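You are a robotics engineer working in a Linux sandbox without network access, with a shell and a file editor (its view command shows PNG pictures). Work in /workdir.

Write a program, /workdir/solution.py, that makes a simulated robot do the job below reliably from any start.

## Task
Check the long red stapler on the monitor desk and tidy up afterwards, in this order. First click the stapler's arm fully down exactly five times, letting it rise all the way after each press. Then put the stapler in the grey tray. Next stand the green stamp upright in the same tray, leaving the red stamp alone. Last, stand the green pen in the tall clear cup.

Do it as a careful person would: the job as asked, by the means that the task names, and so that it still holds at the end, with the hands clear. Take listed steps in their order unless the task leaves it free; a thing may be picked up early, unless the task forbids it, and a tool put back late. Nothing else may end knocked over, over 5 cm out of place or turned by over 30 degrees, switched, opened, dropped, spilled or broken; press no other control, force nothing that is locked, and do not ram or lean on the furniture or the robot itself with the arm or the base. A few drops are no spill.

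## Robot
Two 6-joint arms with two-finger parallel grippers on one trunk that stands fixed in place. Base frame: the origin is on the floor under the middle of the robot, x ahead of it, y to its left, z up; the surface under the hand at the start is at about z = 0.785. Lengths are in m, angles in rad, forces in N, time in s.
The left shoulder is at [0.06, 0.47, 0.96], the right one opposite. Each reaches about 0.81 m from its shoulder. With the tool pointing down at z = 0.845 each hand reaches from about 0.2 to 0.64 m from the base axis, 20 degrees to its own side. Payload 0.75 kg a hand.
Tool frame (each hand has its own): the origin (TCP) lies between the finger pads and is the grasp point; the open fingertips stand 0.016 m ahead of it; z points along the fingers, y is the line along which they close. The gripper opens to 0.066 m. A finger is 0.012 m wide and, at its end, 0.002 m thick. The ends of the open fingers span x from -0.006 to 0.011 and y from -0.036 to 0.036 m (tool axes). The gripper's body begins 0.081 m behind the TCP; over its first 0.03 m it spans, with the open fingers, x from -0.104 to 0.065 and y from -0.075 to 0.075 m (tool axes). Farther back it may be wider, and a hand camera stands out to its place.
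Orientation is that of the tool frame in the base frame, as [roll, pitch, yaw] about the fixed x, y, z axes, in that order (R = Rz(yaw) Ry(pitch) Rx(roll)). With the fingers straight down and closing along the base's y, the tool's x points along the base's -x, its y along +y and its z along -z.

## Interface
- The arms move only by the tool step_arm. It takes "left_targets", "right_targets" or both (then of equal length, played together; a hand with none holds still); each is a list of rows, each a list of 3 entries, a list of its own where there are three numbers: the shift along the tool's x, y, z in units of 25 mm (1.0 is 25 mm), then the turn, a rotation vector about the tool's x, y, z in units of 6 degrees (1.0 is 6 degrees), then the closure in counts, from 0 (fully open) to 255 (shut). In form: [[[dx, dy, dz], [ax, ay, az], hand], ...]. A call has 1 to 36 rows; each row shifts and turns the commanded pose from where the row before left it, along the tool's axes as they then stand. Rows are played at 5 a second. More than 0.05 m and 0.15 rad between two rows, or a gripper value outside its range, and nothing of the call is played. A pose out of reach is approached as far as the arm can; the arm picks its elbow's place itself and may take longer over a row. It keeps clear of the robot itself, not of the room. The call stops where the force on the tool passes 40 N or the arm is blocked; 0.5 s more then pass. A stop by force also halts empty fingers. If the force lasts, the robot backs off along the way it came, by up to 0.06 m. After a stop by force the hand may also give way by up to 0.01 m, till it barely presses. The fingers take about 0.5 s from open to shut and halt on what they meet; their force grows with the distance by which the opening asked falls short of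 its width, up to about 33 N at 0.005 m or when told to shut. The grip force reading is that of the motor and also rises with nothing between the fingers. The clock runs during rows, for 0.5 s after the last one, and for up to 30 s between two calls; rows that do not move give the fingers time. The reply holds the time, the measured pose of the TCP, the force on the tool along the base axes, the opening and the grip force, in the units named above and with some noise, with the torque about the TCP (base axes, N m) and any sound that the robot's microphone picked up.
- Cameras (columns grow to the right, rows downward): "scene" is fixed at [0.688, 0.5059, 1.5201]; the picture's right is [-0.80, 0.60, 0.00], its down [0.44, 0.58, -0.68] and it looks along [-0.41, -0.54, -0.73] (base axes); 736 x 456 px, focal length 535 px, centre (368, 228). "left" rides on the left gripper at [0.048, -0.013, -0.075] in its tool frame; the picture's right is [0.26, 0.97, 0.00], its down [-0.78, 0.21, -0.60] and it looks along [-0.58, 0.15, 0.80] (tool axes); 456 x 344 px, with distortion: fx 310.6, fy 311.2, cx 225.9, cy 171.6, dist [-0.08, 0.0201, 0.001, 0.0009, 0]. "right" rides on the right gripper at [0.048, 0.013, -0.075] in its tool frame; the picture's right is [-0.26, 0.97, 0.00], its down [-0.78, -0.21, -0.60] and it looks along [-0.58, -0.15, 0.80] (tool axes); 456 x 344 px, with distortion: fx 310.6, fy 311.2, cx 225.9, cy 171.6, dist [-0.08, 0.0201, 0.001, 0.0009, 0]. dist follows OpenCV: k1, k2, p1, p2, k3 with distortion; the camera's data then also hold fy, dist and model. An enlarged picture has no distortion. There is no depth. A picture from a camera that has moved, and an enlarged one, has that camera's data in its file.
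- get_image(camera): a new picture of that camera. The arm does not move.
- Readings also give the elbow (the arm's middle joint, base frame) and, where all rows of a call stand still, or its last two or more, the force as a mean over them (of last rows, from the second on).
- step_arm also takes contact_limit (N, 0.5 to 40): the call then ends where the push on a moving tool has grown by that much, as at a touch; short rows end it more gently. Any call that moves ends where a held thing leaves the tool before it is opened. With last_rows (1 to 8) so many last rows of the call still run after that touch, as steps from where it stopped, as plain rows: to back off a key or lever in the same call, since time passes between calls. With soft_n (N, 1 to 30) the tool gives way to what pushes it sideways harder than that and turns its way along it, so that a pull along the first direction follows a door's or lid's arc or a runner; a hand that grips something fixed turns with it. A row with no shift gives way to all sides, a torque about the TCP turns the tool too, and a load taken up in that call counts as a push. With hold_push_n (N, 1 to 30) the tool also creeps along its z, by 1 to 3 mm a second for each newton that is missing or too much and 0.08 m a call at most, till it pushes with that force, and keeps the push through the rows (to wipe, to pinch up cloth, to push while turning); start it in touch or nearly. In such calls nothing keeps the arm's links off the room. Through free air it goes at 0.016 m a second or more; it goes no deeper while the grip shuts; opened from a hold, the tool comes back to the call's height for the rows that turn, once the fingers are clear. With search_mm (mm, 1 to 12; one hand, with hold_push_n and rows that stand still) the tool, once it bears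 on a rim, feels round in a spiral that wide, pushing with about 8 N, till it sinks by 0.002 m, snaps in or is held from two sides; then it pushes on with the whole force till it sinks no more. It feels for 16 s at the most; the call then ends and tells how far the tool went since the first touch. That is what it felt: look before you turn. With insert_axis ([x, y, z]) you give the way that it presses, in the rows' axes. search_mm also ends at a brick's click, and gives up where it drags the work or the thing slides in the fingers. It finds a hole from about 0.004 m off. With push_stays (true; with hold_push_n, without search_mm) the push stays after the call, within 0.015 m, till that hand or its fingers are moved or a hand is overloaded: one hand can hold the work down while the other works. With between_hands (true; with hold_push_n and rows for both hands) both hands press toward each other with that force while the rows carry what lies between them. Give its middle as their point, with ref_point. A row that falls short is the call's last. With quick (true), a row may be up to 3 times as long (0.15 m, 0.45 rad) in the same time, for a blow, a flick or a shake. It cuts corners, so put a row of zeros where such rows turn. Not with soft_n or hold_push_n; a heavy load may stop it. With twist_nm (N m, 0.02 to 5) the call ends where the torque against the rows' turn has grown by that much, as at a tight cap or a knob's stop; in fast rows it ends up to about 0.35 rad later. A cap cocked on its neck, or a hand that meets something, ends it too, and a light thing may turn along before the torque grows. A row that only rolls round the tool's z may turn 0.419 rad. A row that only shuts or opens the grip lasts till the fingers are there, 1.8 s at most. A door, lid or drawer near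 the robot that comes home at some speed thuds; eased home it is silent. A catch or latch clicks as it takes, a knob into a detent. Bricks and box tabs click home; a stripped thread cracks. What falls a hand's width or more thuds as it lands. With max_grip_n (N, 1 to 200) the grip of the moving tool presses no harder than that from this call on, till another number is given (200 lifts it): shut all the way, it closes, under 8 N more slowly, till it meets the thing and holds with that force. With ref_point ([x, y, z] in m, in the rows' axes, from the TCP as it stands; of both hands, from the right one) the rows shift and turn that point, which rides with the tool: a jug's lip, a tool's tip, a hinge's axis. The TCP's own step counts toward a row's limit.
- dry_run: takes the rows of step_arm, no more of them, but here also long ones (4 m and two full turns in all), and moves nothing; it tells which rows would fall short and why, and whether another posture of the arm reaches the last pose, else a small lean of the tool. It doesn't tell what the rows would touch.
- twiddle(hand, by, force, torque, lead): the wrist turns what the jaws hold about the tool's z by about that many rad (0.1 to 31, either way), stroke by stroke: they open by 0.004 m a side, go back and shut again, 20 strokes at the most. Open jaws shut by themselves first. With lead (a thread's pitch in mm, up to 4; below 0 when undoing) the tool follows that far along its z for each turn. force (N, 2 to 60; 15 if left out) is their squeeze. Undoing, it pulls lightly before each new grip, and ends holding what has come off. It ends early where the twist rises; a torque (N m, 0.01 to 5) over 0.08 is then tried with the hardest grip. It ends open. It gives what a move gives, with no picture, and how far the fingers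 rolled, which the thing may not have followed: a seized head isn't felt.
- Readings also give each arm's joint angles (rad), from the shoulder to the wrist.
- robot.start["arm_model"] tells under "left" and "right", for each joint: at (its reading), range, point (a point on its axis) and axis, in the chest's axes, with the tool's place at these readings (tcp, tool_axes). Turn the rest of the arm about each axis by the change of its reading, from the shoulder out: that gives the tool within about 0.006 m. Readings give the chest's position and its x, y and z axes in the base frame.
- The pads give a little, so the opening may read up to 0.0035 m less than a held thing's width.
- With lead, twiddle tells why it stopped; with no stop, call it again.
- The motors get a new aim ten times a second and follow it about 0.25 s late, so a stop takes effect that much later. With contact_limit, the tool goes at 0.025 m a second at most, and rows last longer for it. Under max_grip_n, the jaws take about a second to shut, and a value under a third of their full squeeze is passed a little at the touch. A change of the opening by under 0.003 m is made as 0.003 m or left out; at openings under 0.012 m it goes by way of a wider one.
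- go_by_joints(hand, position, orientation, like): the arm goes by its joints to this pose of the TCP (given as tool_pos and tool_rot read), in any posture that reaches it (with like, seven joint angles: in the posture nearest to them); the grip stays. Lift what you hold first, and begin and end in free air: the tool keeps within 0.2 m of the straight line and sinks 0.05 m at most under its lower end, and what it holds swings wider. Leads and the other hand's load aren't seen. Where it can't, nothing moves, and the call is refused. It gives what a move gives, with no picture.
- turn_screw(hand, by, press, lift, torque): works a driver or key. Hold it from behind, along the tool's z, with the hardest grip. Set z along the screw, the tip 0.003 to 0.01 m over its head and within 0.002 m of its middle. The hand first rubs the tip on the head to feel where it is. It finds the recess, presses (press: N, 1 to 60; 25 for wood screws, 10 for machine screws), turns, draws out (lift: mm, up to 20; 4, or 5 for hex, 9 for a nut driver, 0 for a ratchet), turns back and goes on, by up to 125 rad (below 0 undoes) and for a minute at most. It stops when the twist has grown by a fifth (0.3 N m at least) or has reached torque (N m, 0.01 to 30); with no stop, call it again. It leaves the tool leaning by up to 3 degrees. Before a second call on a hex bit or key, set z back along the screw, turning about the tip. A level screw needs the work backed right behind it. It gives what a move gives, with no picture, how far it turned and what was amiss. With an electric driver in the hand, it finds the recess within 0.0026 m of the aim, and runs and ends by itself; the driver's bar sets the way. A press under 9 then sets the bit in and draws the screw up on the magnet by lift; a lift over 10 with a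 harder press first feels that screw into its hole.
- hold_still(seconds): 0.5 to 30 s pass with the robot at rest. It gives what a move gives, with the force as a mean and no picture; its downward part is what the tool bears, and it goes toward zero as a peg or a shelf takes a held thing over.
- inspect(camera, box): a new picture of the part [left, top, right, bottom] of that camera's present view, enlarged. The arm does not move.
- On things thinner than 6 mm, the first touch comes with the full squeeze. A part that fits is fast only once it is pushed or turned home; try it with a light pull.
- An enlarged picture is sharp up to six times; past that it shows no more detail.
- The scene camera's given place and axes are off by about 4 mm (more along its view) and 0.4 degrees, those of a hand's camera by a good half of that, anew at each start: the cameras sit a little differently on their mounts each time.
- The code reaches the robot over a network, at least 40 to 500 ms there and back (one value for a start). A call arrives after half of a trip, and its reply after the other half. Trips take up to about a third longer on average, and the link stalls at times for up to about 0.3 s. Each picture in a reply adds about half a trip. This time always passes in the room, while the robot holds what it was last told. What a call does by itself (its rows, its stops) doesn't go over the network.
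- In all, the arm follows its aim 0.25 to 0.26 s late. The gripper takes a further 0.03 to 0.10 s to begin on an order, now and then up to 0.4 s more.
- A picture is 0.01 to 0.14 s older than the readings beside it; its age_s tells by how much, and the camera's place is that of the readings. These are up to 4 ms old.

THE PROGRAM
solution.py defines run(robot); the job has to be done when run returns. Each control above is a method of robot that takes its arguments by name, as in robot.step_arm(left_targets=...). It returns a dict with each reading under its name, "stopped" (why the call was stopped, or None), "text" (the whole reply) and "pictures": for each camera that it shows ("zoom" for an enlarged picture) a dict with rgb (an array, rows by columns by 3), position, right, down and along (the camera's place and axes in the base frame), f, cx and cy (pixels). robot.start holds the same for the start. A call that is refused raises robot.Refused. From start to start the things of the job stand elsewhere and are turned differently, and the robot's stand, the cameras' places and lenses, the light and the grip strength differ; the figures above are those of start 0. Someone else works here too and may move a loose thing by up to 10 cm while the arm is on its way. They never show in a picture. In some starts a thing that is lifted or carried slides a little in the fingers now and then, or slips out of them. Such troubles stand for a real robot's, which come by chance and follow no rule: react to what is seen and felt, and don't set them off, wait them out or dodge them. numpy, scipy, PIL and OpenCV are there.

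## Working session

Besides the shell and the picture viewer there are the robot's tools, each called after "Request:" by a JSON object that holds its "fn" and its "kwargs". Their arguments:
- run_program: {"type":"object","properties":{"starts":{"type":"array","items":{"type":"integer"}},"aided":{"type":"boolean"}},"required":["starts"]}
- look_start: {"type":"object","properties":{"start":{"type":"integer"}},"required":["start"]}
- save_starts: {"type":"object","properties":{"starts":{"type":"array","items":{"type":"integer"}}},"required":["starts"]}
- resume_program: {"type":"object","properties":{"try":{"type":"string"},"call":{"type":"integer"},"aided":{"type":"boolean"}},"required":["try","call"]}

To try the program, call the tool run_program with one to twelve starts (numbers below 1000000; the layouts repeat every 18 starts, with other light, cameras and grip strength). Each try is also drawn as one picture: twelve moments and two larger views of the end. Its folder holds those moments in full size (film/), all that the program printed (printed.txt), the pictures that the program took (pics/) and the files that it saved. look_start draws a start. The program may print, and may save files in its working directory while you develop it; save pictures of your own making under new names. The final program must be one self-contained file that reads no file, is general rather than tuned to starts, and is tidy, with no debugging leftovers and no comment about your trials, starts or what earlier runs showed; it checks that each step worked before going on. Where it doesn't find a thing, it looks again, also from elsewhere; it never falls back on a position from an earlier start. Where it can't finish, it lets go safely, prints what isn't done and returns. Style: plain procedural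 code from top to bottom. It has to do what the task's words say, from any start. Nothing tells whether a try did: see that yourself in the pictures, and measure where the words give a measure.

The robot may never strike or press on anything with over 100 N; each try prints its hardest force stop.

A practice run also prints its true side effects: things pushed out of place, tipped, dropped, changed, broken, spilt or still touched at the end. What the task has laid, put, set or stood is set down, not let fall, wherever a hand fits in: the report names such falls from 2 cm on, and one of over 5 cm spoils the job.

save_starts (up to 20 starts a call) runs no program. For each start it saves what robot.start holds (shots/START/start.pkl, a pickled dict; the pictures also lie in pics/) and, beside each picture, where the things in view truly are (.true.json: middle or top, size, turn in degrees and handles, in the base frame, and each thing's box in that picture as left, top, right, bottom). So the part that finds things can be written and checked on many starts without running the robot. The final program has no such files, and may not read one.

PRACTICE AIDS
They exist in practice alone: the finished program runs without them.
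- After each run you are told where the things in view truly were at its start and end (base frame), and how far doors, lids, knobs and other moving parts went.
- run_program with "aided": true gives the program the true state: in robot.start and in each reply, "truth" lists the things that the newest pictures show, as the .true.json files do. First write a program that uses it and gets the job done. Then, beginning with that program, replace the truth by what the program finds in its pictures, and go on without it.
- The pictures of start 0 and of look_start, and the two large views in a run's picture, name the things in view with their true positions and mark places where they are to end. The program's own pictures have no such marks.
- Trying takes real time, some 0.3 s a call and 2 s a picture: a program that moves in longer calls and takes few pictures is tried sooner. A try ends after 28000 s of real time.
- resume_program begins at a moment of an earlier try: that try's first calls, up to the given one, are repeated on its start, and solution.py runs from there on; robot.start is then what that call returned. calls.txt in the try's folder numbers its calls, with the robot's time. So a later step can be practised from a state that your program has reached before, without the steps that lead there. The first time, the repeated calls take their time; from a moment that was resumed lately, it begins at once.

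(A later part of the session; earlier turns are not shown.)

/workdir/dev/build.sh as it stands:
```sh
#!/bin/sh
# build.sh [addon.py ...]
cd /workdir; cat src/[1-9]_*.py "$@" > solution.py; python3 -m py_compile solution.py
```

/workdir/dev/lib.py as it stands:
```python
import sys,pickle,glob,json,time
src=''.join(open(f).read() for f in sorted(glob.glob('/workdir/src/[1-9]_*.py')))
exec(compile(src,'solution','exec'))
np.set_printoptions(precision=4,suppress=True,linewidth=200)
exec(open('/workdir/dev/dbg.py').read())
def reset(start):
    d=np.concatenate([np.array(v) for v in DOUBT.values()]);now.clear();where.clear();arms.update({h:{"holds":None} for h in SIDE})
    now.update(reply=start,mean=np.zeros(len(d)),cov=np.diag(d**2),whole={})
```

```bash
cd /workdir && cat dev/plan.py | head -70; awk 'length > 120 {print FILENAME": "FNR}' src/*.py; dev/build.sh dev/dbg.py dev/log.py; cat dev/dbg.py dev/log.py
```

```text
import warnings;warnings.simplefilter('ignore')
from lib import *
import lib
def fake(s,rng=None):
    st=pickle.load(open(f'shots/{s}/start.pkl','rb'));reset(dict(st))
    tp=true_poses(sum([json.load(open(f'shots/{s}/pics/000_{c}.true.json'))['things'] for c in('scene','left','right')],[]))
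    tp.setdefault('red stamp',shifted(tp['green stamp'],[-.03,.27,0]))
    for n,p in tp.items():believe(n,p,RESTING)
    class R:
        Refused=KeyError
        def step_arm(self,**k):
            r=dict(now['reply'],stopped=None)
            for h in SIDE:
                if h+'_targets' in k:
                    rows=k[h+'_targets'];assert len(rows)<=36
                    for sh,tu,g in rows:
                        assert length(np.array(sh))<=2 and length(np.array(tu))*6*DEG<=.15
                        T=self.T[h];T=T@nudged(np.eye(4),np.r_[np.array(sh)*.025,np.array(tu)*6*DEG]);self.T[h]=T
                        now['q3']=min(now.get('q3',9),solve_joints(h,T)[2])
                    r[h+'_tool_pos']=T[:3,3];r[h+'_tool_rot']=Rotation.from_matrix(T[:3,:3]).as_euler('xyz');w=OPEN*(1-g/255)
                    n=now.get('target');
                    if n: w=max(w,{'stapler':.037,'pen':.01,'green stamp':.024}[n])
                    r[h+'_gripper_width']=w;self.calls+=1;self.rows+=len(rows)
            return r
    rb=R();rb.T={h:read_tool(h) for h in SIDE};rb.calls=rb.rows=0
    FIRST_LAGS[:]=0
    now.update(robot=rb,clicks=0,whim=0,dice=np.random.default_rng(0))
    for h in SIDE:arms[h]={"aim": read_tool(h), "width": OPEN, "lags": FIRST_LAGS.copy(), "holds": None, "grip": None}
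    fence_off();now['scene eye']=np.array(st['pictures']['scene']['position']);now['desk edge']=desk_edge(view_of('scene',st['pictures']['scene']))
    return rb
lib.look=lambda *a,**k:True;lib.find=lambda n:None;lib.check_grip=lambda n:None;lib.check_desk=lambda:None
def fpress(hand,touch):
    if now['clicks']==0:print('press',hand[0],'tilt %.0f'%(np.arccos(-touch[2,2])/DEG),'q3 %.1f'%joints_for(hand,touch)[2],end=' | ')
    now['clicks']=5
lib.press=fpress
_pg=plan_grasp
def pg(name,k):
    t=time.time();h,g,hl,r=_pg(name,k);T=where[name]@g;now['target']=name;now['grab']=1
    print(name[-5:],h[0],'tilt %.0f'%(np.arcsin(g[2,0])/DEG*-1),'turn %.0f'%(np.arctan2(-g[0,1],g[1,1])/DEG),'@%.0f'%(g[0,3]*1e3)*(name=='pen'),'RELAY'*r,'q3 %.1f'%joints_for(h,T)[2],end=' ');return h,g,hl,r
lib.plan_grasp=pg
def sd(n,f=set_down):
    f(n);print('min%.2f |'%now.pop('q3'),end=' ')
lib.set_down=sd
if __name__=='__main__':
  for s in [int(a) for a in sys.argv[1:]] or range(18):
    rb=fake(s);print(s,end=' ');t=time.time()
    try:
        for h in SIDE:watch(h,DESK_SPOTS[0])
        for h in SIDE:
            for a in ((0.36, 0.3, 0.5), (0.36, -0.3, -0.5), (0.2, 0, 0)):watch(h,DESK_SPOTS[0] + [0, 0.05 * SIDE[h], 0],*a)
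        click_stapler()
        for n in GOAL:tidy(n)
    except RuntimeError as e:print('!!!',e,end=' ')
    print(rb.calls,rb.rows,'%.0fs'%(time.time()-t))
TN={'stapler':'stapler','green stamp':'passed stamp','red stamp':'reject stamp','pen':'pen','tray':'scrap tray','cup':'tall sample cup'}
def true_poses(things):
    out={}
    for n,N in TN.items():
        for t in things:
            if t['name']==N and 'centre' in t: out[n]=pose_of([*t['centre'][:2],DESK+0.005*(n=='pen')],z=(t['yaw']+180*(n=='stapler'))*DEG)
    return out
def draw(view,poses=None,sc=1):
    im=cv2.resize(view['rgb'],None,fx=sc,fy=sc,interpolation=cv2.INTER_CUBIC).copy();eye=camera_pose(view,now['mean'])
    for c in cv2.findContours(cv2.resize(view['hidden'],None,fx=sc,fy=sc),1,1)[0]:cv2.polylines(im,[c],True,(0,120,255),1)
    for n,X in (poses or where).items():
        for k,P in PARTS[n]:
            px,d=project(view,eye,placed(X,P))
            if d.min()>0.015:cv2.polylines(im,[np.round(((cv2.convexHull(px.astype(np.float32))+.5)*sc-.5)*16).astype(np.int32)],True,(255,255,0),1,cv2.LINE_AA,4)
    return im
def perr(n,T):
    t=twist_between(T,where[n]);a=t[5]/DEG
    if n in('tray','green stamp','red stamp'):a=(np.arctan2(where[n][1,0],where[n][0,0])-np.arctan2(T[1,0],T[0,0]))/DEG;a=(a+90)%180-90
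    return '%s %.1f %.1f %.1f|%.0f'%(n,*(t[:3]*1e3),0 if n=='cup' else a)

# ---- dev logger
import time as _t
np.set_printoptions(precision=1,suppress=True,linewidth=250)
_L={'n':0,'g':{},'truth':[],'calls':0}
def L(*a):
    with open('log.txt','a') as f:print('%6.1f c%d'%(now['reply']['clock'],_L['calls']),*a,file=f)
def _wrap(name,after=None,before=None):
    f=globals()[name]
    def g(*a,**k):
        if before:before(*a,**k)
        try:r=f(*a,**k)
        except RuntimeError as e:
            if not getattr(e,'seen',0):e.seen=1;L('!!',name,e)
            raise
        if after:after(r,*a,**k)
        return r
    globals()[name]=g
def _fit(r,v,n):_L['g'].update(r[2])
_wrap('fit',_fit)
def _rel(n):
    tp=true_poses(_L['truth']);ref=[m for m in ('red stamp','tray','cup') if m in tp and m in where]
    if n not in tp or not ref:return ''
    off=np.mean([where[m][:3,3]-tp[m][:3,3] for m in ref],0);return str((where[n][:2,3]-tp[n][:2,3]-off[:2])*1e3)
def _meas(r,v):
    _L['n']+=1;g=r;r={n:verdict(n,g[n]) for n in g}
    L(' see v%03d'%_L['n'],v['camera'],'f%.0f'%v['f'],' '.join('%s%s%.0f/%.0f'%(n[:3],{True:'+',False:'-',None:'?'}[r[n]],g[n]['met']*100,g[n]['seen']*100) for n in r if g[n]['seen']))
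    im=draw(v);cv2.imwrite('v%03d.jpg'%_L['n'],(255*(im[:,:,::-1]/255.)**.7).astype(np.uint8),[1,85])
_S=[]
def _snap(v):
    _S.append(dict(n=_L['n']+1,pic=v.get('pic'),view={k:x for k,x in v.items() if k not in('rgb','maps','hidden')},hidden=cv2.imencode('.png',v['hidden'])[1],where={k:x.copy() for k,x in where.items()},mean=now['mean'].copy(),cov=now['cov'].copy(),arms={h:dict(a) for h,a in arms.items()},reply={k:x for k,x in now['reply'].items() if k not in('pictures','truth','text','arm_model')},env={k:now.get(k) for k in('furniture','desk edge','scene eye','clicks')}))
_wrap('measure',_meas,_snap)
def _tv(r,*a,**k):
    if r:r['pic']=_L.get('pics')
_wrap('take_view',_tv)
def _reach(r,h,tool,*a,**k):
    m=twist_between(true_tool(h),tool);L(' reach',h[0],tool[:3,3]*1e3,'miss',m[:3]*1e3,'%.1fdeg'%(length(m[3:])/DEG),'F',np.array(now['reply'][h+'_wrist_force']),'w%.1f'%(opening(h)*1e3))
_wrap('reach',_reach)
def _trav(r,h,tool):
    m=twist_between(true_tool(h),tool);L(' travel',h[0],tool[:3,3]*1e3,'miss',m[:3]*1e3,'%.1fdeg'%(length(m[3:])/DEG),'q',true_joints(h),'w%.1f'%(opening(h)*1e3))
_wrap('travel',_trav)
def _play(r,h,aims):
    if now.get('pressing'):L('   z %.1f'%(true_tool(h)[2,3]*1e3),true_tool(h)[:2,3]*1e3,'aim-read %.1f'%((arms[h]['aim'][2,3]-read_tool(h)[2,3])*1e3),np.array(now['reply'][h+'_wrist_force']))
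_wrap('play',_play)
_wrap('press',lambda r,h,t:(now.update(pressing=0),L('click',now['clicks'])),lambda h,t:(now.update(pressing=1),L('press',h,'touch z %.1f'%(t[2,3]*1e3))))
_wrap('set_fingers',lambda r,h,w,stages=1:stages>1 and L(' fingers',h[0],w,'->%.1f'%(opening(h)*1e3),now['reply'][h+'_grasp_force']))
_wrap('search',lambda r,v,n,fallen=False:L(' search',v['camera'],n,fallen,r,where[n][:3,3]*1e3 if r else ''))
_wrap('plan_grasp',lambda r,n,k:L('PLAN',n,r[0],'tilt %.0f turn %.0f'%(-np.arcsin(r[1][2,0])/DEG,np.arctan2(-r[1][0,1],r[1][1,1])/DEG),r[1][:3,3]*1e3,'RELAY'*r[3]))
_G={}
def _lookb(n,*a,**k):_G['p']=where[n].copy()
def _look(r,n,*a,**k):
    d=twist_between(_G['p'],where[n]);L(' look',n,r,'moved',d[:3]*1e3,d[3:]/DEG,'at',where[n][:3,3]*1e3,'err',_rel(n) if not holder(n) else 'held')
_wrap('look',_look,_lookb)
_wrap('measure_grip',lambda r,n,v:L(' look',n,True,'moved',*[x for x in twist_between(_G['g'],arms[holder(n)]['grip']).reshape(2,3)*[[1e3],[57.3]]],'TCP in thing',np.linalg.inv(arms[holder(n)]['grip'])[:3,3]*1e3,'held'),lambda n,v:_G.update(g=arms[holder(n)]['grip']))
for _n in ['survey','click_stapler','tidy','pick_up','set_down','back_off','find']:
    _wrap(_n,None,lambda *a,_n=_n,**k:L('==',_n,*a[:1]))
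_run=run
class _R:
    def __init__(s,r):s.r=r;s.start=r.start;s.Refused=r.Refused
    def __getattr__(s,n):
        def f(**k):
            _L['calls']+=1;r=getattr(s.r,n)(**k)
            if n=='inspect':_L['pics']=_L.get('pics',0)+1
            if r.get('truth'):_L['truth']=r['truth']+_L['truth'][:40]
            if r.get('stopped') or 'sound' in r['text']:L('TEXT',r.get('stopped'),[l for l in r['text'].split('\n') if not l.startswith(('left_','right_','chest','clock','right joints','left joints'))])
            return r
        return f
def true_poses(things):
    out={}
    for n,N in TN.items():
        for t in things[::-1]:
            if t['name']==N and 'centre' in t: out[n]=pose_of([*t['centre'][:2],DESK])
    return out
def run(robot):
    t=_t.process_time()
    try:_run(_R(robot))
    finally:
        import pickle;pickle.dump(_S,open('snaps.pkl','wb'))
    L('END cpu %.0f'%(_t.process_time()-t),{h:now['mean'][SLOT[h,'zeros']]/DEG for h in SIDE})
```

```bash
cd /workdir && (python3 dev/plan.py 0 1 2 3 4 5 6 7 8 > dev/p1.txt 2>&1 & python3 dev/plan.py 9 10 11 12 13 14 15 16 17 > dev/p2.txt 2>&1; wait); cat dev/p1.txt dev/p2.txt
```

```text
0 press l tilt 15 q3 1.1 | apler r tilt 30 turn -0   q3 0.9 min0.89 | stamp l tilt 50 turn 90  RELAY q3 1.0 min0.97 | stamp r tilt -20 turn -0   q3 1.3 min1.20 | pen l tilt 10 turn -0 @-30  q3 1.8 min1.59 | 104 1010 23s
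1 press l tilt 0 q3 1.2 | apler l tilt 10 turn 180  RELAY q3 1.3 min1.10 | apler r tilt 0 turn 180   q3 1.1 min1.00 | stamp l tilt -50 turn -90  RELAY q3 1.0 min0.92 | stamp r tilt -10 turn 180   q3 1.1 min0.93 | pen l tilt 10 turn 180 @30  q3 1.9 min1.80 | 126 1243 28s
2 press r tilt 20 q3 1.2 | apler r tilt -30 turn 180   q3 1.4 min1.07 | stamp r tilt -40 turn -15   q3 0.9 min0.86 | pen l tilt 10 turn 180 @30  q3 2.0 min1.64 | 84 860 17s
3 press r tilt 0 q3 1.4 | apler r tilt 0 turn 180   q3 1.3 min0.93 | stamp r tilt 30 turn 165   q3 1.0 min0.92 | pen l tilt 10 turn 180 @30  q3 1.8 min1.58 | 84 780 15s
4 press l tilt 15 q3 1.3 | apler r tilt -20 turn 180   q3 1.2 min1.12 | stamp r tilt -40 turn -15   q3 0.9 min0.86 | pen l tilt 10 turn 180 @30  q3 2.1 min1.42 | 86 878 16s
5 press l tilt 0 q3 1.3 | apler r tilt -10 turn -0   q3 1.1 min1.03 | stamp r tilt 40 turn 90   q3 1.0 min1.01 | pen l tilt 10 turn 180 @30  q3 2.0 min1.77 | 81 769 14s
6 press r tilt 10 q3 1.2 | apler r tilt -20 turn -0   q3 1.1 min1.01 | stamp r tilt -50 turn -90   q3 0.9 min0.90 | pen l tilt 20 turn 180 @32  q3 2.0 min1.71 | 82 803 14s
7 press l tilt 5 q3 1.2 | apler r tilt -30 turn -0   q3 1.0 min0.94 | stamp l tilt 50 turn 90   q3 1.0 min0.94 | pen l tilt 10 turn -0 @42  q3 1.9 min1.86 | 86 854 13s
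8 press l tilt 5 q3 1.2 | apler r tilt -20 turn 180   q3 0.9 min0.83 | stamp r tilt -40 turn -15   q3 0.9 min0.86 | pen l tilt 10 turn 180 @30  q3 2.0 min1.74 | 85 854 19s
9 press r tilt 0 q3 1.3 | apler r tilt -20 turn -0   q3 1.4 min1.11 | stamp r tilt 50 turn 165  RELAY q3 1.1 min0.95 | stamp r tilt -20 turn -0   q3 1.2 min1.21 | pen l tilt 10 turn 180 @30  q3 2.1 min1.48 | 104 1014 23s
10 press r tilt 5 q3 1.2 | apler r tilt 0 turn -0   q3 1.3 min1.16 | stamp r tilt 40 turn 165   q3 0.9 min0.86 | pen l tilt 10 turn 180 @30  q3 1.3 min1.25 | 83 799 16s
11 press r tilt 5 q3 1.2 | apler r tilt 10 turn 180   q3 1.2 min1.09 | stamp r tilt -30 turn -0   q3 0.9 min0.83 | pen l tilt -20 turn -0 @46  q3 1.5 min1.35 | 84 772 17s
12 press l tilt 25 q3 1.2 | apler l tilt 10 turn -0  RELAY q3 1.2 min0.90 | apler r tilt 0 turn -0   q3 1.2 min1.15 | stamp r tilt 40 turn 165   q3 0.9 min0.86 | pen l tilt -10 turn -0 @37  q3 2.1 min1.73 | 107 1026 23s
13 press l tilt 25 q3 1.3 | apler l tilt 20 turn -0  RELAY q3 1.2 min1.15 | apler r tilt -20 turn -0   q3 1.2 min1.21 | stamp r tilt 50 turn 90   q3 0.9 min0.90 | pen l tilt 10 turn 180 @30  q3 2.0 min1.36 | 101 946 18s
14 press r tilt 15 q3 1.2 | apler r tilt 20 turn 180   q3 0.9 min0.92 | stamp l tilt 60 turn 30  RELAY q3 1.1 min1.08 | stamp r tilt 10 turn -0   q3 1.0 min0.89 | pen l tilt -10 turn -0 @37  q3 1.3 min1.20 | 103 956 23s
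15 press r tilt 25 q3 1.2 | apler r tilt 30 turn 180   q3 1.0 min0.96 | stamp r tilt -30 turn -15   q3 0.9 min0.91 | pen l tilt 0 turn -0 @35  q3 1.8 min1.64 | 84 897 17s
16 press r tilt 25 q3 1.2 | apler l tilt 30 turn -0  RELAY q3 1.2 min1.11 | apler r tilt 10 turn 180   q3 1.1 min0.99 | stamp l tilt 60 turn 30  RELAY q3 1.1 min1.08 | stamp r tilt 10 turn -0   q3 1.0 min0.94 | pen l tilt 0 turn -0 @43  q3 1.3 min1.27 | 122 1081 25s
17 press r tilt 30 q3 1.2 | apler l tilt 10 turn -0  RELAY q3 0.8 min0.80 | apler r tilt 10 turn 180   q3 1.2 min1.17 | stamp r tilt -50 turn -90   q3 0.9 min0.90 | pen l tilt 10 turn 180 @30  q3 1.7 min1.46 | 105 919 17s
```

Request:
{"fn": "run_program", "kwargs": {"starts": [54,55,56,57,58,59,60,61,62,63,64,65]}}

```text
start 54: the program ran to its end; ended at 470 s after 330 calls; force stops 0; side effects: none; picture: runs/015_start54/film.png
truly, at the start (base frame, m): stapler arm middle [0.43, 0.045, 0.826], turned to -0.0 degrees (shut 0.0, open 9.0); stapler middle [0.431, 0.045, 0.801], turned -166.0 degrees; scrap tray top [0.316, -0.136, 0.788], turned 102.0 degrees; passed stamp middle [0.56, 0.03, 0.82], turned -90.0 degrees; pen middle [0.431, 0.227, 0.79], turned -89.0 degrees; tall sample cup middle [0.383, 0.149, 0.828], turned -108.0 degrees; scrap tray middle [0.316, -0.136, 0.796], turned 102.0 degrees; reject stamp middle [0.53, 0.3, 0.82], turned -90.0 degrees; computer power button middle [0.627, 0.235, 0.914], slid to -0.0 (shut 0.0, open 0.004); tied cable bundle middle [0.676, 0.116, 0.799], turned -78.0 degrees
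truly, at the end (base frame, m): stapler arm middle [0.349, -0.131, 0.829], turned to -0.0 degrees (shut 0.0, open 9.0); stapler middle [0.348, -0.13, 0.804], turned -78.0 degrees; passed stamp middle [0.28, -0.186, 0.823], turned 102.0 degrees; pen middle [0.388, 0.157, 0.859], turned -115.0 degrees; tall sample cup middle [0.383, 0.149, 0.828], turned -108.0 degrees; scrap tray middle [0.315, -0.137, 0.796], turned 102.0 degrees; reject stamp middle [0.53, 0.3, 0.82], turned -90.0 degrees; computer power button middle [0.627, 0.235, 0.914], slid to -0.0 (shut 0.0, open 0.004)
truly, parts that move: stapler arm turns from 0 (shut) to 9 (open) degrees: -0 at the start, -0 to 9 on the way, -0 at the end; computer power button slides from 0 (shut) to 4 (open) mm: -0 at the start, -0 to -0 on the way, -0 at the end; die plug knob slides from 0 (shut) to 35 (open) mm: 0 at the start, 0 to 0 on the way, 0 at the end; melt flow tester start button slides from 0 (shut) to 4 (open) mm: -0 at the start, -0 to -0 on the way, -0 at the end; melt flow tester heat button slides from 0 (shut) to 4 (open) mm: -0 at the start, -0 to -0 on the way, -0 at the end; right desk outlet switch turns from 0 (shut) to 24 (open) degrees: 24 at the start, 24 to 24 on the way, 24 at the end
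Trouble: the pen is not where it was.
All done.

start 55: the program ran to its end; ended at 526 s after 341 calls; force stops 0; side effects: none; picture: runs/015_start55/film.png
truly, at the start (base frame, m): stapler arm middle [0.474, 0.143, 0.826], turned to -0.0 degrees (shut 0.0, open 9.0); stapler middle [0.474, 0.144, 0.801], turned -107.0 degrees; scrap tray top [0.359, -0.178, 0.788], turned -41.0 degrees; passed stamp middle [0.56, 0.03, 0.82], turned -90.0 degrees; pen middle [0.308, 0.183, 0.79], turned -131.0 degrees; tall sample cup middle [0.419, 0.267, 0.828], turned 56.0 degrees; scrap tray middle [0.359, -0.178, 0.796], turned -41.0 degrees; computer power button middle [0.627, 0.235, 0.914], slid to -0.0 (shut 0.0, open 0.004); reject stamp middle [0.53, 0.3, 0.82], turned -90.0 degrees
truly, at the end (base frame, m): stapler arm middle [0.382, -0.153, 0.829], turned to -0.0 degrees (shut 0.0, open 9.0); stapler middle [0.381, -0.152, 0.804], turned -41.0 degrees; passed stamp middle [0.36, -0.239, 0.823], turned 139.0 degrees; pen middle [0.415, 0.258, 0.859], turned -113.0 degrees; tall sample cup middle [0.419, 0.267, 0.828], turned 56.0 degrees; reject stamp middle [0.53, 0.3, 0.82], turned -90.0 degrees; scrap tray middle [0.359, -0.178, 0.796], turned -41.0 degrees; computer power button middle [0.627, 0.235, 0.914], slid to -0.0 (shut 0.0, open 0.004); computer monitor middle [0.735, 0.535, 1.062], turned -90.0 degrees
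truly, parts that move: stapler arm turns from 0 (shut) to 9 (open) degrees: -0 at the start, -0 to 9 on the way, -0 at the end; computer power button slides from 0 (shut) to 4 (open) mm: -0 at the start, -0 to -0 on the way, -0 at the end; die plug knob slides from 0 (shut) to 35 (open) mm: 0 at the start, 0 to 0 on the way, 0 at the end; melt flow tester start button slides from 0 (shut) to 4 (open) mm: -0 at the start, -0 to -0 on the way, -0 at the end; right desk outlet switch turns from 0 (shut) to 24 (open) degrees: 24 at the start, 24 to 24 on the way, 24 at the end
All done.

start 56: the program ran to its end; ended at 355 s after 246 calls; force stops 0; side effects: none; picture: runs/015_start56/film.png
truly, at the start (base frame, m): stapler arm middle [0.404, -0.024, 0.826], turned to -0.0 degrees (shut 0.0, open 9.0); stapler middle [0.405, -0.024, 0.801], turned -176.0 degrees; scrap tray top [0.449, -0.26, 0.788], turned 112.0 degrees; passed stamp middle [0.56, -0.02, 0.82], turned -90.0 degrees; pen middle [0.388, 0.238, 0.79], turned 89.0 degrees; tall sample cup middle [0.433, 0.061, 0.828], turned -90.0 degrees; scrap tray middle [0.449, -0.26, 0.796], turned 112.0 degrees; reject stamp middle [0.53, 0.25, 0.82], turned -90.0 degrees; computer power button middle [0.627, 0.185, 0.914], slid to -0.0 (shut 0.0, open 0.004); power adapter middle [0.665, -0.095, 0.801], turned -98.0 degrees; tied cable bundle middle [0.676, 0.066, 0.799], turned -78.0 degrees
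truly, at the end (base frame, m): stapler arm middle [0.418, -0.272, 0.829], turned to -0.0 degrees (shut 0.0, open 9.0); stapler middle [0.419, -0.273, 0.804], turned 113.0 degrees; scrap tray top [0.449, -0.26, 0.788], turned 112.0 degrees; passed stamp middle [0.485, -0.224, 0.823], turned 112.0 degrees; pen middle [0.424, 0.057, 0.859], turned -171.0 degrees; tall sample cup middle [0.433, 0.061, 0.828], turned -90.0 degrees; scrap tray middle [0.449, -0.26, 0.796], turned 112.0 degrees; reject stamp middle [0.53, 0.25, 0.82], turned -90.0 degrees; computer power button middle [0.627, 0.185, 0.914], slid to -0.0 (shut 0.0, open 0.004)
truly, parts that move: stapler arm turns from 0 (shut) to 9 (open) degrees: -0 at the start, -0 to 9 on the way, -0 at the end; computer power button slides from 0 (shut) to 4 (open) mm: -0 at the start, -0 to -0 on the way, -0 at the end; die plug knob slides from 0 (shut) to 35 (open) mm: 0 at the start, 0 to 0 on the way, 0 at the end
All done.

start 57: the program ran to its end; ended at 329 s after 234 calls; force stops 0; side effects: none; picture: runs/015_start57/film.png
truly, at the start (base frame, m): stapler arm middle [0.275, -0.014, 0.826], turned to -0.0 degrees (shut 0.0, open 9.0); stapler middle [0.274, -0.014, 0.801], turned 16.0 degrees; scrap tray top [0.409, -0.203, 0.788], turned 164.0 degrees; passed stamp middle [0.51, -0.02, 0.82], turned -90.0 degrees; pen middle [0.278, 0.172, 0.79], turned -6.0 degrees; tall sample cup middle [0.395, 0.068, 0.828], turned 114.0 degrees; scrap tray middle [0.409, -0.203, 0.796], turned 164.0 degrees; computer power button middle [0.577, 0.185, 0.914], slid to -0.0 (shut 0.0, open 0.004); reject stamp middle [0.48, 0.25, 0.82], turned -90.0 degrees
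truly, at the end (base frame, m): stapler arm middle [0.421, -0.171, 0.829], turned to -0.0 degrees (shut 0.0, open 9.0); stapler middle [0.419, -0.171, 0.804], turned -16.0 degrees; scrap tray top [0.409, -0.203, 0.788], turned 164.0 degrees; passed stamp middle [0.379, -0.24, 0.823], turned 164.0 degrees; pen middle [0.385, 0.066, 0.859], turned -179.0 degrees; tall sample cup middle [0.395, 0.068, 0.828], turned 114.0 degrees; reject stamp middle [0.48, 0.25, 0.82], turned -90.0 degrees; scrap tray middle [0.409, -0.203, 0.796], turned 164.0 degrees; computer power button middle [0.577, 0.185, 0.914], slid to -0.0 (shut 0.0, open 0.004)
truly, parts that move: stapler arm turns from 0 (shut) to 9 (open) degrees: -0 at the start, -0 to 9 on the way, -0 at the end; computer power button slides from 0 (shut) to 4 (open) mm: -0 at the start, -0 to -0 on the way, -0 at the end; right desk outlet switch turns from 0 (shut) to 24 (open) degrees: 24 at the start, 24 to 24 on the way, 24 at the end
All done.

start 58: the program ran to its end; ended at 432 s after 305 calls; force stops 0; side effects: none; picture: runs/015_start58/film.png
truly, at the start (base frame, m): stapler arm middle [0.4, 0.002, 0.826], turned to -0.0 degrees (shut 0.0, open 9.0); stapler middle [0.4, 0.003, 0.801], turned -100.0 degrees; scrap tray top [0.369, -0.236, 0.788], turned 64.0 degrees; passed stamp middle [0.56, -0.02, 0.82], turned -90.0 degrees; pen middle [0.376, 0.213, 0.79], turned 136.0 degrees; tall sample cup middle [0.474, 0.042, 0.828], turned 76.0 degrees; scrap tray middle [0.369, -0.236, 0.796], turned 64.0 degrees; reject stamp middle [0.53, 0.25, 0.82], turned -90.0 degrees; computer power button middle [0.627, 0.185, 0.914], slid to -0.0 (shut 0.0, open 0.004); power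 adapter middle [0.665, -0.095, 0.801], turned -98.0 degrees; adapter cord middle [0.717, -0.254, 0.789]
truly, at the end (base frame, m): stapler arm middle [0.401, -0.252, 0.829], turned to -0.0 degrees (shut 0.0, open 9.0); stapler middle [0.402, -0.251, 0.804], turned -116.0 degrees; passed stamp middle [0.328, -0.219, 0.823], turned 65.0 degrees; pen middle [0.465, 0.046, 0.86], turned 143.0 degrees; tall sample cup middle [0.474, 0.042, 0.828], turned 76.0 degrees; scrap tray middle [0.368, -0.238, 0.796], turned 64.0 degrees; reject stamp middle [0.53, 0.25, 0.82], turned -90.0 degrees; computer power button middle [0.627, 0.185, 0.914], slid to -0.0 (shut 0.0, open 0.004)
truly, parts that move: stapler arm turns from 0 (shut) to 9 (open) degrees: -0 at the start, -0 to 9 on the way, -0 at the end; computer power button slides from 0 (shut) to 4 (open) mm: -0 at the start, -0 to -0 on the way, -0 at the end; die plug knob slides from 0 (shut) to 35 (open) mm: 0 at the start, 0 to 0 on the way, 0 at the end; melt flow tester start button slides from 0 (shut) to 4 (open) mm: -0 at the start, -0 to -0 on the way, -0 at the end; melt flow tester heat button slides from 0 (shut) to 4 (open) mm: -0 at the start, -0 to -0 on the way, -0 at the end; melt flow tester purge button slides from 0 (shut) to 4 (open) mm: -0 at the start, -0 to -0 on the way, -0 at the end; melt flow tester cut button slides from 0 (shut) to 4 (open) mm: -0 at the start, -0 to -0 on the way, -0 at the end; right desk outlet switch turns from 0 (shut) to 24 (open) degrees: 24 at the start, 24 to 24 on the way, 24 at the end
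Trouble: the stapler's arm was not felt on its stop.
Trouble: the stapler slipped out of the fingers.
All done.

start 59: the program ran to its end; ended at 485 s after 288 calls; force stops 0; side effects: none; picture: runs/015_start59/film.png
truly, at the start (base frame, m): stapler arm middle [0.322, 0.008, 0.826], turned to -0.0 degrees (shut 0.0, open 9.0); stapler middle [0.321, 0.009, 0.801], turned -21.0 degrees; scrap tray top [0.32, -0.19, 0.788], turned 58.0 degrees; passed stamp middle [0.51, -0.02, 0.82], turned -90.0 degrees; pen middle [0.277, 0.222, 0.79], turned 3.0 degrees; tall sample cup middle [0.367, 0.106, 0.828], turned 85.0 degrees; scrap tray middle [0.32, -0.19, 0.796], turned 58.0 degrees; computer power button middle [0.577, 0.185, 0.914], slid to -0.0 (shut 0.0, open 0.004); reject stamp middle [0.48, 0.25, 0.82], turned -90.0 degrees; power adapter middle [0.615, -0.095, 0.801], turned -98.0 degrees; tied cable bundle middle [0.626, 0.066, 0.799], turned -78.0 degrees; adapter cord middle [0.667, -0.254, 0.789]
truly, at the end (base frame, m): stapler arm middle [0.35, -0.208, 0.829], turned to -0.0 degrees (shut 0.0, open 9.0); stapler middle [0.35, -0.207, 0.804], turned -122.0 degrees; passed stamp middle [0.262, -0.199, 0.823], turned 58.0 degrees; pen middle [0.361, 0.097, 0.859], turned -124.0 degrees; tall sample cup middle [0.367, 0.106, 0.828], turned 85.0 degrees; scrap tray middle [0.32, -0.19, 0.796], turned 58.0 degrees; reject stamp middle [0.48, 0.25, 0.82], turned -90.0 degrees; computer power button middle [0.577, 0.185, 0.914], slid to -0.0 (shut 0.0, open 0.004)
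truly, parts that move: stapler arm turns from 0 (shut) to 9 (open) degrees: -0 at the start, -0 to 9 on the way, -0 at the end; computer power button slides from 0 (shut) to 4 (open) mm: -0 at the start, -0 to -0 on the way, -0 at the end; melt flow tester start button slides from 0 (shut) to 4 (open) mm: -0 at the start, -0 to -0 on the way, -0 at the end; melt flow tester heat button slides from 0 (shut) to 4 (open) mm: -0 at the start, -0 to -0 on the way, -0 at the end; right desk outlet switch turns from 0 (shut) to 24 (open) degrees: 24 at the start, 24 to 24 on the way, 24 at the end; die plug knob slides from 0 (shut) to 35 (open) mm: 0 at the start, 0 to 0 on the way, 0 at the end
Trouble: the pen slipped out of the fingers.
All done.

start 60: the program ran to its end; ended at 426 s after 257 calls; force stops 0; side effects: none; picture: runs/015_start60/film.png
truly, at the start (base frame, m): stapler arm middle [0.457, -0.044, 0.826], turned to -0.0 degrees (shut 0.0, open 9.0); stapler middle [0.456, -0.044, 0.801], turned -8.0 degrees; scrap tray top [0.353, -0.228, 0.788], turned -164.0 degrees; passed stamp middle [0.56, -0.02, 0.82], turned -90.0 degrees; pen middle [0.311, 0.209, 0.79], turned -138.0 degrees; tall sample cup middle [0.414, 0.172, 0.828], turned -29.0 degrees; scrap tray middle [0.353, -0.228, 0.796], turned -164.0 degrees; computer power button middle [0.627, 0.185, 0.914], slid to -0.0 (shut 0.0, open 0.004); reject stamp middle [0.53, 0.25, 0.82], turned -90.0 degrees
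truly, at the end (base frame, m): stapler arm middle [0.362, -0.264, 0.829], turned to -0.0 degrees (shut 0.0, open 9.0); stapler middle [0.364, -0.264, 0.804], turned -164.0 degrees; passed stamp middle [0.377, -0.189, 0.823], turned -163.0 degrees; pen middle [0.404, 0.169, 0.86], turned -161.0 degrees; tall sample cup middle [0.414, 0.172, 0.828], turned -29.0 degrees; scrap tray middle [0.346, -0.23, 0.796], turned -164.0 degrees; reject stamp middle [0.53, 0.25, 0.82], turned -90.0 degrees; computer power button middle [0.627, 0.185, 0.914], slid to -0.0 (shut 0.0, open 0.004)
truly, parts that move: stapler arm turns from 0 (shut) to 9 (open) degrees: -0 at the start, -0 to 9 on the way, -0 at the end; computer power button slides from 0 (shut) to 4 (open) mm: -0 at the start, -0 to -0 on the way, -0 at the end; die plug knob slides from 0 (shut) to 35 (open) mm: 0 at the start, 0 to 0 on the way, 0 at the end; melt flow tester start button slides from 0 (shut) to 4 (open) mm: -0 at the start, -0 to -0 on the way, -0 at the end; melt flow tester heat button slides from 0 (shut) to 4 (open) mm: -0 at the start, -0 to -0 on the way, -0 at the end; melt flow tester purge button slides from 0 (shut) to 4 (open) mm: -0 at the start, -0 to -0 on the way, -0 at the end; melt flow tester cut button slides from 0 (shut) to 4 (open) mm: -0 at the start, -0 to -0 on the way, -0 at the end; melt flow bench drawer slides from 0 (shut) to 410 (open) mm: 0 at the start, 0 to 0 on the way, 0 at the end
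All done.

start 61: the program ran to its end; ended at 429 s after 303 calls; force stops 0; side effects: none; picture: runs/015_start61/film.png
truly, at the start (base frame, m): stapler arm middle [0.379, 0.089, 0.826], turned to -0.0 degrees (shut 0.0, open 9.0); stapler middle [0.379, 0.088, 0.801], turned 89.0 degrees; scrap tray top [0.399, -0.188, 0.788], turned 27.0 degrees; passed stamp middle [0.56, 0.03, 0.82], turned -90.0 degrees; pen middle [0.36, 0.227, 0.79], turned -18.0 degrees; tall sample cup middle [0.447, 0.152, 0.828], turned 103.0 degrees; computer power button middle [0.627, 0.235, 0.914], slid to -0.0 (shut 0.0, open 0.004); reject stamp middle [0.53, 0.3, 0.82], turned -90.0 degrees; scrap tray middle [0.399, -0.188, 0.796], turned 27.0 degrees; tied cable bundle middle [0.676, 0.116, 0.799], turned -78.0 degrees
truly, at the end (base frame, m): stapler arm middle [0.412, -0.222, 0.829], turned to -0.0 degrees (shut 0.0, open 9.0); stapler middle [0.413, -0.221, 0.804], turned -154.0 degrees; scrap tray top [0.396, -0.189, 0.788], turned 26.0 degrees; passed stamp middle [0.412, -0.132, 0.823], turned -154.0 degrees; pen middle [0.443, 0.162, 0.859], turned 105.0 degrees; tall sample cup middle [0.447, 0.152, 0.828], turned 103.0 degrees; scrap tray middle [0.396, -0.189, 0.796], turned 26.0 degrees; reject stamp middle [0.53, 0.3, 0.82], turned -90.0 degrees; computer power button middle [0.627, 0.235, 0.914], slid to -0.0 (shut 0.0, open 0.004)
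truly, parts that move: stapler arm turns from 0 (shut) to 9 (open) degrees: -0 at the start, -0 to 9 on the way, -0 at the end; computer power button slides from 0 (shut) to 4 (open) mm: -0 at the start, -0 to -0 on the way, -0 at the end; die plug knob slides from 0 (shut) to 35 (open) mm: 0 at the start, 0 to 0 on the way, 0 at the end; melt flow tester start button slides from 0 (shut) to 4 (open) mm: -0 at the start, -0 to -0 on the way, -0 at the end; right desk outlet switch turns from 0 (shut) to 24 (open) degrees: 24 at the start, 24 to 24 on the way, 24 at the end
Trouble: the green stamp can't be set down as it is held.
All done.

start 62: the program ran to its end; ended at 396 s after 234 calls; force stops 0; side effects: none; picture: runs/015_start62/film.png
truly, at the start (base frame, m): stapler arm middle [0.382, -0.002, 0.826], turned to -0.0 degrees (shut 0.0, open 9.0); stapler middle [0.381, -0.001, 0.801], turned -42.0 degrees; scrap tray top [0.377, -0.225, 0.788], turned 101.0 degrees; passed stamp middle [0.56, -0.02, 0.82], turned -90.0 degrees; pen middle [0.274, 0.152, 0.79], turned 54.0 degrees; tall sample cup middle [0.434, 0.198, 0.828], turned 90.0 degrees; scrap tray middle [0.377, -0.225, 0.796], turned 101.0 degrees; reject stamp middle [0.53, 0.25, 0.82], turned -90.0 degrees; computer power button middle [0.627, 0.185, 0.914], slid to -0.0 (shut 0.0, open 0.004); power adapter middle [0.665, -0.095, 0.801], turned -98.0 degrees; die plug knob middle [0.513, -0.544, 1.052], slid to 0.0 (shut 0.0, open 0.035)
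truly, at the end (base frame, m): stapler arm middle [0.411, -0.219, 0.829], turned to -0.0 degrees (shut 0.0, open 9.0); stapler middle [0.411, -0.22, 0.804], turned 101.0 degrees; passed stamp middle [0.331, -0.216, 0.823], turned 100.0 degrees; pen middle [0.427, 0.19, 0.859], turned -128.0 degrees; tall sample cup middle [0.434, 0.198, 0.828], turned 90.0 degrees; scrap tray middle [0.377, -0.225, 0.796], turned 101.0 degrees; reject stamp middle [0.53, 0.25, 0.82], turned -90.0 degrees; computer power button middle [0.627, 0.185, 0.914], slid to -0.0 (shut 0.0, open 0.004); computer monitor middle [0.735, 0.485, 1.062], turned -90.0 degrees
truly, parts that move: stapler arm turns from 0 (shut) to 9 (open) degrees: -0 at the start, -0 to 9 on the way, -0 at the end; computer power button slides from 0 (shut) to 4 (open) mm: -0 at the start, -0 to -0 on the way, -0 at the end; die plug knob slides from 0 (shut) to 35 (open) mm: 0 at the start, 0 to 0 on the way, 0 at the end; melt flow tester start button slides from 0 (shut) to 4 (open) mm: -0 at the start, -0 to -0 on the way, -0 at the end; melt flow tester heat button slides from 0 (shut) to 4 (open) mm: -0 at the start, -0 to -0 on the way, -0 at the end; melt flow tester purge button slides from 0 (shut) to 4 (open) mm: -0 at the start, -0 to -0 on the way, -0 at the end
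All done.

start 63: the program ran to its end; ended at 414 s after 268 calls; force stops 0; side effects: none; picture: runs/015_start63/film.png
truly, at the start (base frame, m): stapler arm middle [0.363, -0.035, 0.826], turned to -0.0 degrees (shut 0.0, open 9.0); stapler middle [0.362, -0.035, 0.801], turned -4.0 degrees; scrap tray top [0.323, -0.257, 0.788], turned -78.0 degrees; passed stamp middle [0.56, -0.02, 0.82], turned -90.0 degrees; pen middle [0.368, 0.232, 0.79], turned -161.0 degrees; tall sample cup middle [0.412, 0.073, 0.828], turned 161.0 degrees; scrap tray middle [0.323, -0.257, 0.796], turned -78.0 degrees; reject stamp middle [0.53, 0.25, 0.82], turned -90.0 degrees; computer power button middle [0.627, 0.185, 0.914], slid to -0.0 (shut 0.0, open 0.004); die plug knob middle [0.513, -0.544, 1.052], slid to 0.0 (shut 0.0, open 0.035)
truly, at the end (base frame, m): stapler arm middle [0.357, -0.252, 0.829], turned to -0.0 degrees (shut 0.0, open 9.0); stapler middle [0.356, -0.251, 0.804], turned -78.0 degrees; passed stamp middle [0.272, -0.228, 0.823], turned 101.0 degrees; pen middle [0.402, 0.069, 0.859], turned -164.0 degrees; tall sample cup middle [0.412, 0.073, 0.828], turned 161.0 degrees; scrap tray middle [0.323, -0.257, 0.796], turned -78.0 degrees; reject stamp middle [0.53, 0.25, 0.82], turned -90.0 degrees; die plug knob middle [0.513, -0.544, 1.052], slid to 0.0 (shut 0.0, open 0.035); computer power button middle [0.627, 0.185, 0.914], slid to -0.0 (shut 0.0, open 0.004)
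truly, parts that move: stapler arm turns from 0 (shut) to 9 (open) degrees: -0 at the start, -0 to 9 on the way, -0 at the end; computer power button slides from 0 (shut) to 4 (open) mm: -0 at the start, -0 to -0 on the way, -0 at the end; die plug knob slides from 0 (shut) to 35 (open) mm: 0 at the start, 0 to 0 on the way, 0 at the end; melt flow tester start button slides from 0 (shut) to 4 (open) mm: -0 at the start, -0 to -0 on the way, -0 at the end; melt flow tester heat button slides from 0 (shut) to 4 (open) mm: -0 at the start, -0 to -0 on the way, -0 at the end; melt flow tester purge button slides from 0 (shut) to 4 (open) mm: -0 at the start, -0 to -0 on the way, -0 at the end; melt flow bench drawer slides from 0 (shut) to 410 (open) mm: 0 at the start, 0 to 0 on the way, 0 at the end; melt flow tester cut button slides from 0 (shut) to 4 (open) mm: -0 at the start, -0 to -0 on the way, -0 at the end
All done.

start 64: the program ran to its end; ended at 444 s after 314 calls; force stops 0; side effects: none; picture: runs/015_start64/film.png
truly, at the start (base frame, m): stapler arm middle [0.328, -0.043, 0.826], turned to -0.0 degrees (shut 0.0, open 9.0); stapler middle [0.329, -0.043, 0.801], turned -178.0 degrees; scrap tray top [0.313, -0.178, 0.788], turned 178.0 degrees; passed stamp middle [0.56, -0.02, 0.82], turned -90.0 degrees; pen middle [0.401, 0.06, 0.79], turned -158.0 degrees; tall sample cup middle [0.46, 0.253, 0.828], turned -152.0 degrees; scrap tray middle [0.313, -0.178, 0.796], turned 178.0 degrees; reject stamp middle [0.53, 0.25, 0.82], turned -90.0 degrees; computer power button middle [0.627, 0.185, 0.914], slid to -0.0 (shut 0.0, open 0.004); die plug knob middle [0.513, -0.544, 1.052], slid to 0.0 (shut 0.0, open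 0.035); power adapter middle [0.665, -0.095, 0.801], turned -98.0 degrees; tied cable bundle middle [0.676, 0.066, 0.799], turned -78.0 degrees
truly, at the end (base frame, m): stapler arm middle [0.314, -0.145, 0.829], turned to -0.0 degrees (shut 0.0, open 9.0); stapler middle [0.315, -0.145, 0.804], turned 178.0 degrees; passed stamp middle [0.352, -0.225, 0.823], turned -2.0 degrees; pen middle [0.526, 0.334, 0.789], turned 59.0 degrees; tall sample cup middle [0.458, 0.25, 0.828], turned -153.0 degrees; scrap tray middle [0.313, -0.178, 0.796], turned 178.0 degrees; reject stamp middle [0.53, 0.25, 0.82], turned -90.0 degrees; computer monitor middle [0.735, 0.485, 1.062], turned -90.0 degrees; computer power button middle [0.627, 0.185, 0.914], slid to -0.0 (shut 0.0, open 0.004)
truly, parts that move: stapler arm turns from 0 (shut) to 9 (open) degrees: -0 at the start, -0 to 9 on the way, -0 at the end; computer power button slides from 0 (shut) to 4 (open) mm: -0 at the start, -0 to -0 on the way, -0 at the end; die plug knob slides from 0 (shut) to 35 (open) mm: 0 at the start, 0 to 0 on the way, 0 at the end; melt flow tester start button slides from 0 (shut) to 4 (open) mm: -0 at the start, -0 to -0 on the way, -0 at the end; right desk outlet switch turns from 0 (shut) to 24 (open) degrees: 24 at the start, 24 to 24 on the way, 24 at the end
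Trouble: no hand can take the pen.
Trouble: no hand can take the pen.
Trouble: no hand can take the pen.
Trouble: no hand can take the pen.
Trouble: no hand can take the pen.
Trouble: no hand can take the pen.
Trouble: no hand can take the pen.
Trouble: no hand can take the pen.
Trouble: no hand can take the pen.
Trouble: no hand can take the pen.
Not done: put the pen in the cup; see that the stapler has stayed; see that the green stamp has stayed; see that the pen has stayed.

start 65: the program ran to its end; ended at 346 s after 242 calls; force stops 0; side effects: none; picture: runs/015_start65/film.png
truly, at the start (base frame, m): stapler arm middle [0.404, -0.028, 0.826], turned to -0.0 degrees (shut 0.0, open 9.0); stapler middle [0.403, -0.028, 0.801], turned 12.0 degrees; scrap tray top [0.326, -0.183, 0.788], turned 2.0 degrees; passed stamp middle [0.51, -0.02, 0.82], turned -90.0 degrees; pen middle [0.218, 0.132, 0.79], turned -77.0 degrees; tall sample cup middle [0.35, 0.23, 0.828], turned -16.0 degrees; scrap tray middle [0.326, -0.183, 0.796], turned 2.0 degrees; computer power button middle [0.577, 0.185, 0.914], slid to -0.0 (shut 0.0, open 0.004); reject stamp middle [0.48, 0.25, 0.82], turned -90.0 degrees; power adapter middle [0.615, -0.095, 0.801], turned -98.0 degrees; die plug knob middle [0.463, -0.544, 1.052], slid to 0.0 (shut 0.0, open 0.035); tied cable bundle middle [0.626, 0.066, 0.799], turned -78.0 degrees; adapter cord middle [0.667, -0.254, 0.789]
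truly, at the end (base frame, m): stapler arm middle [0.327, -0.218, 0.829], turned to -0.0 degrees (shut 0.0, open 9.0); stapler middle [0.329, -0.218, 0.804], turned -177.0 degrees; passed stamp middle [0.345, -0.138, 0.823], turned 2.0 degrees; pen middle [0.35, 0.219, 0.859], turned -105.0 degrees; tall sample cup middle [0.35, 0.23, 0.828], turned -16.0 degrees; reject stamp middle [0.48, 0.25, 0.82], turned -90.0 degrees; scrap tray middle [0.326, -0.183, 0.796], turned 3.0 degrees; computer power button middle [0.577, 0.185, 0.914], slid to -0.0 (shut 0.0, open 0.004); computer monitor middle [0.685, 0.485, 1.062], turned -90.0 degrees
truly, parts that move: stapler arm turns from 0 (shut) to 9 (open) degrees: -0 at the start, -0 to 9 on the way, -0 at the end; computer power button slides from 0 (shut) to 4 (open) mm: -0 at the start, -0 to -0 on the way, -0 at the end; die plug knob slides from 0 (shut) to 35 (open) mm: 0 at the start, 0 to 0 on the way, 0 at the end; melt flow tester start button slides from 0 (shut) to 4 (open) mm: -0 at the start, -0 to -0 on the way, -0 at the end; melt flow tester heat button slides from 0 (shut) to 4 (open) mm: -0 at the start, -0 to -0 on the way, -0 at the end; melt flow tester purge button slides from 0 (shut) to 4 (open) mm: -0 at the start, -0 to -0 on the way, -0 at the end; right desk outlet switch turns from 0 (shut) to 24 (open) degrees: 24 at the start, 24 to 24 on the way, 24 at the end
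All done.
```

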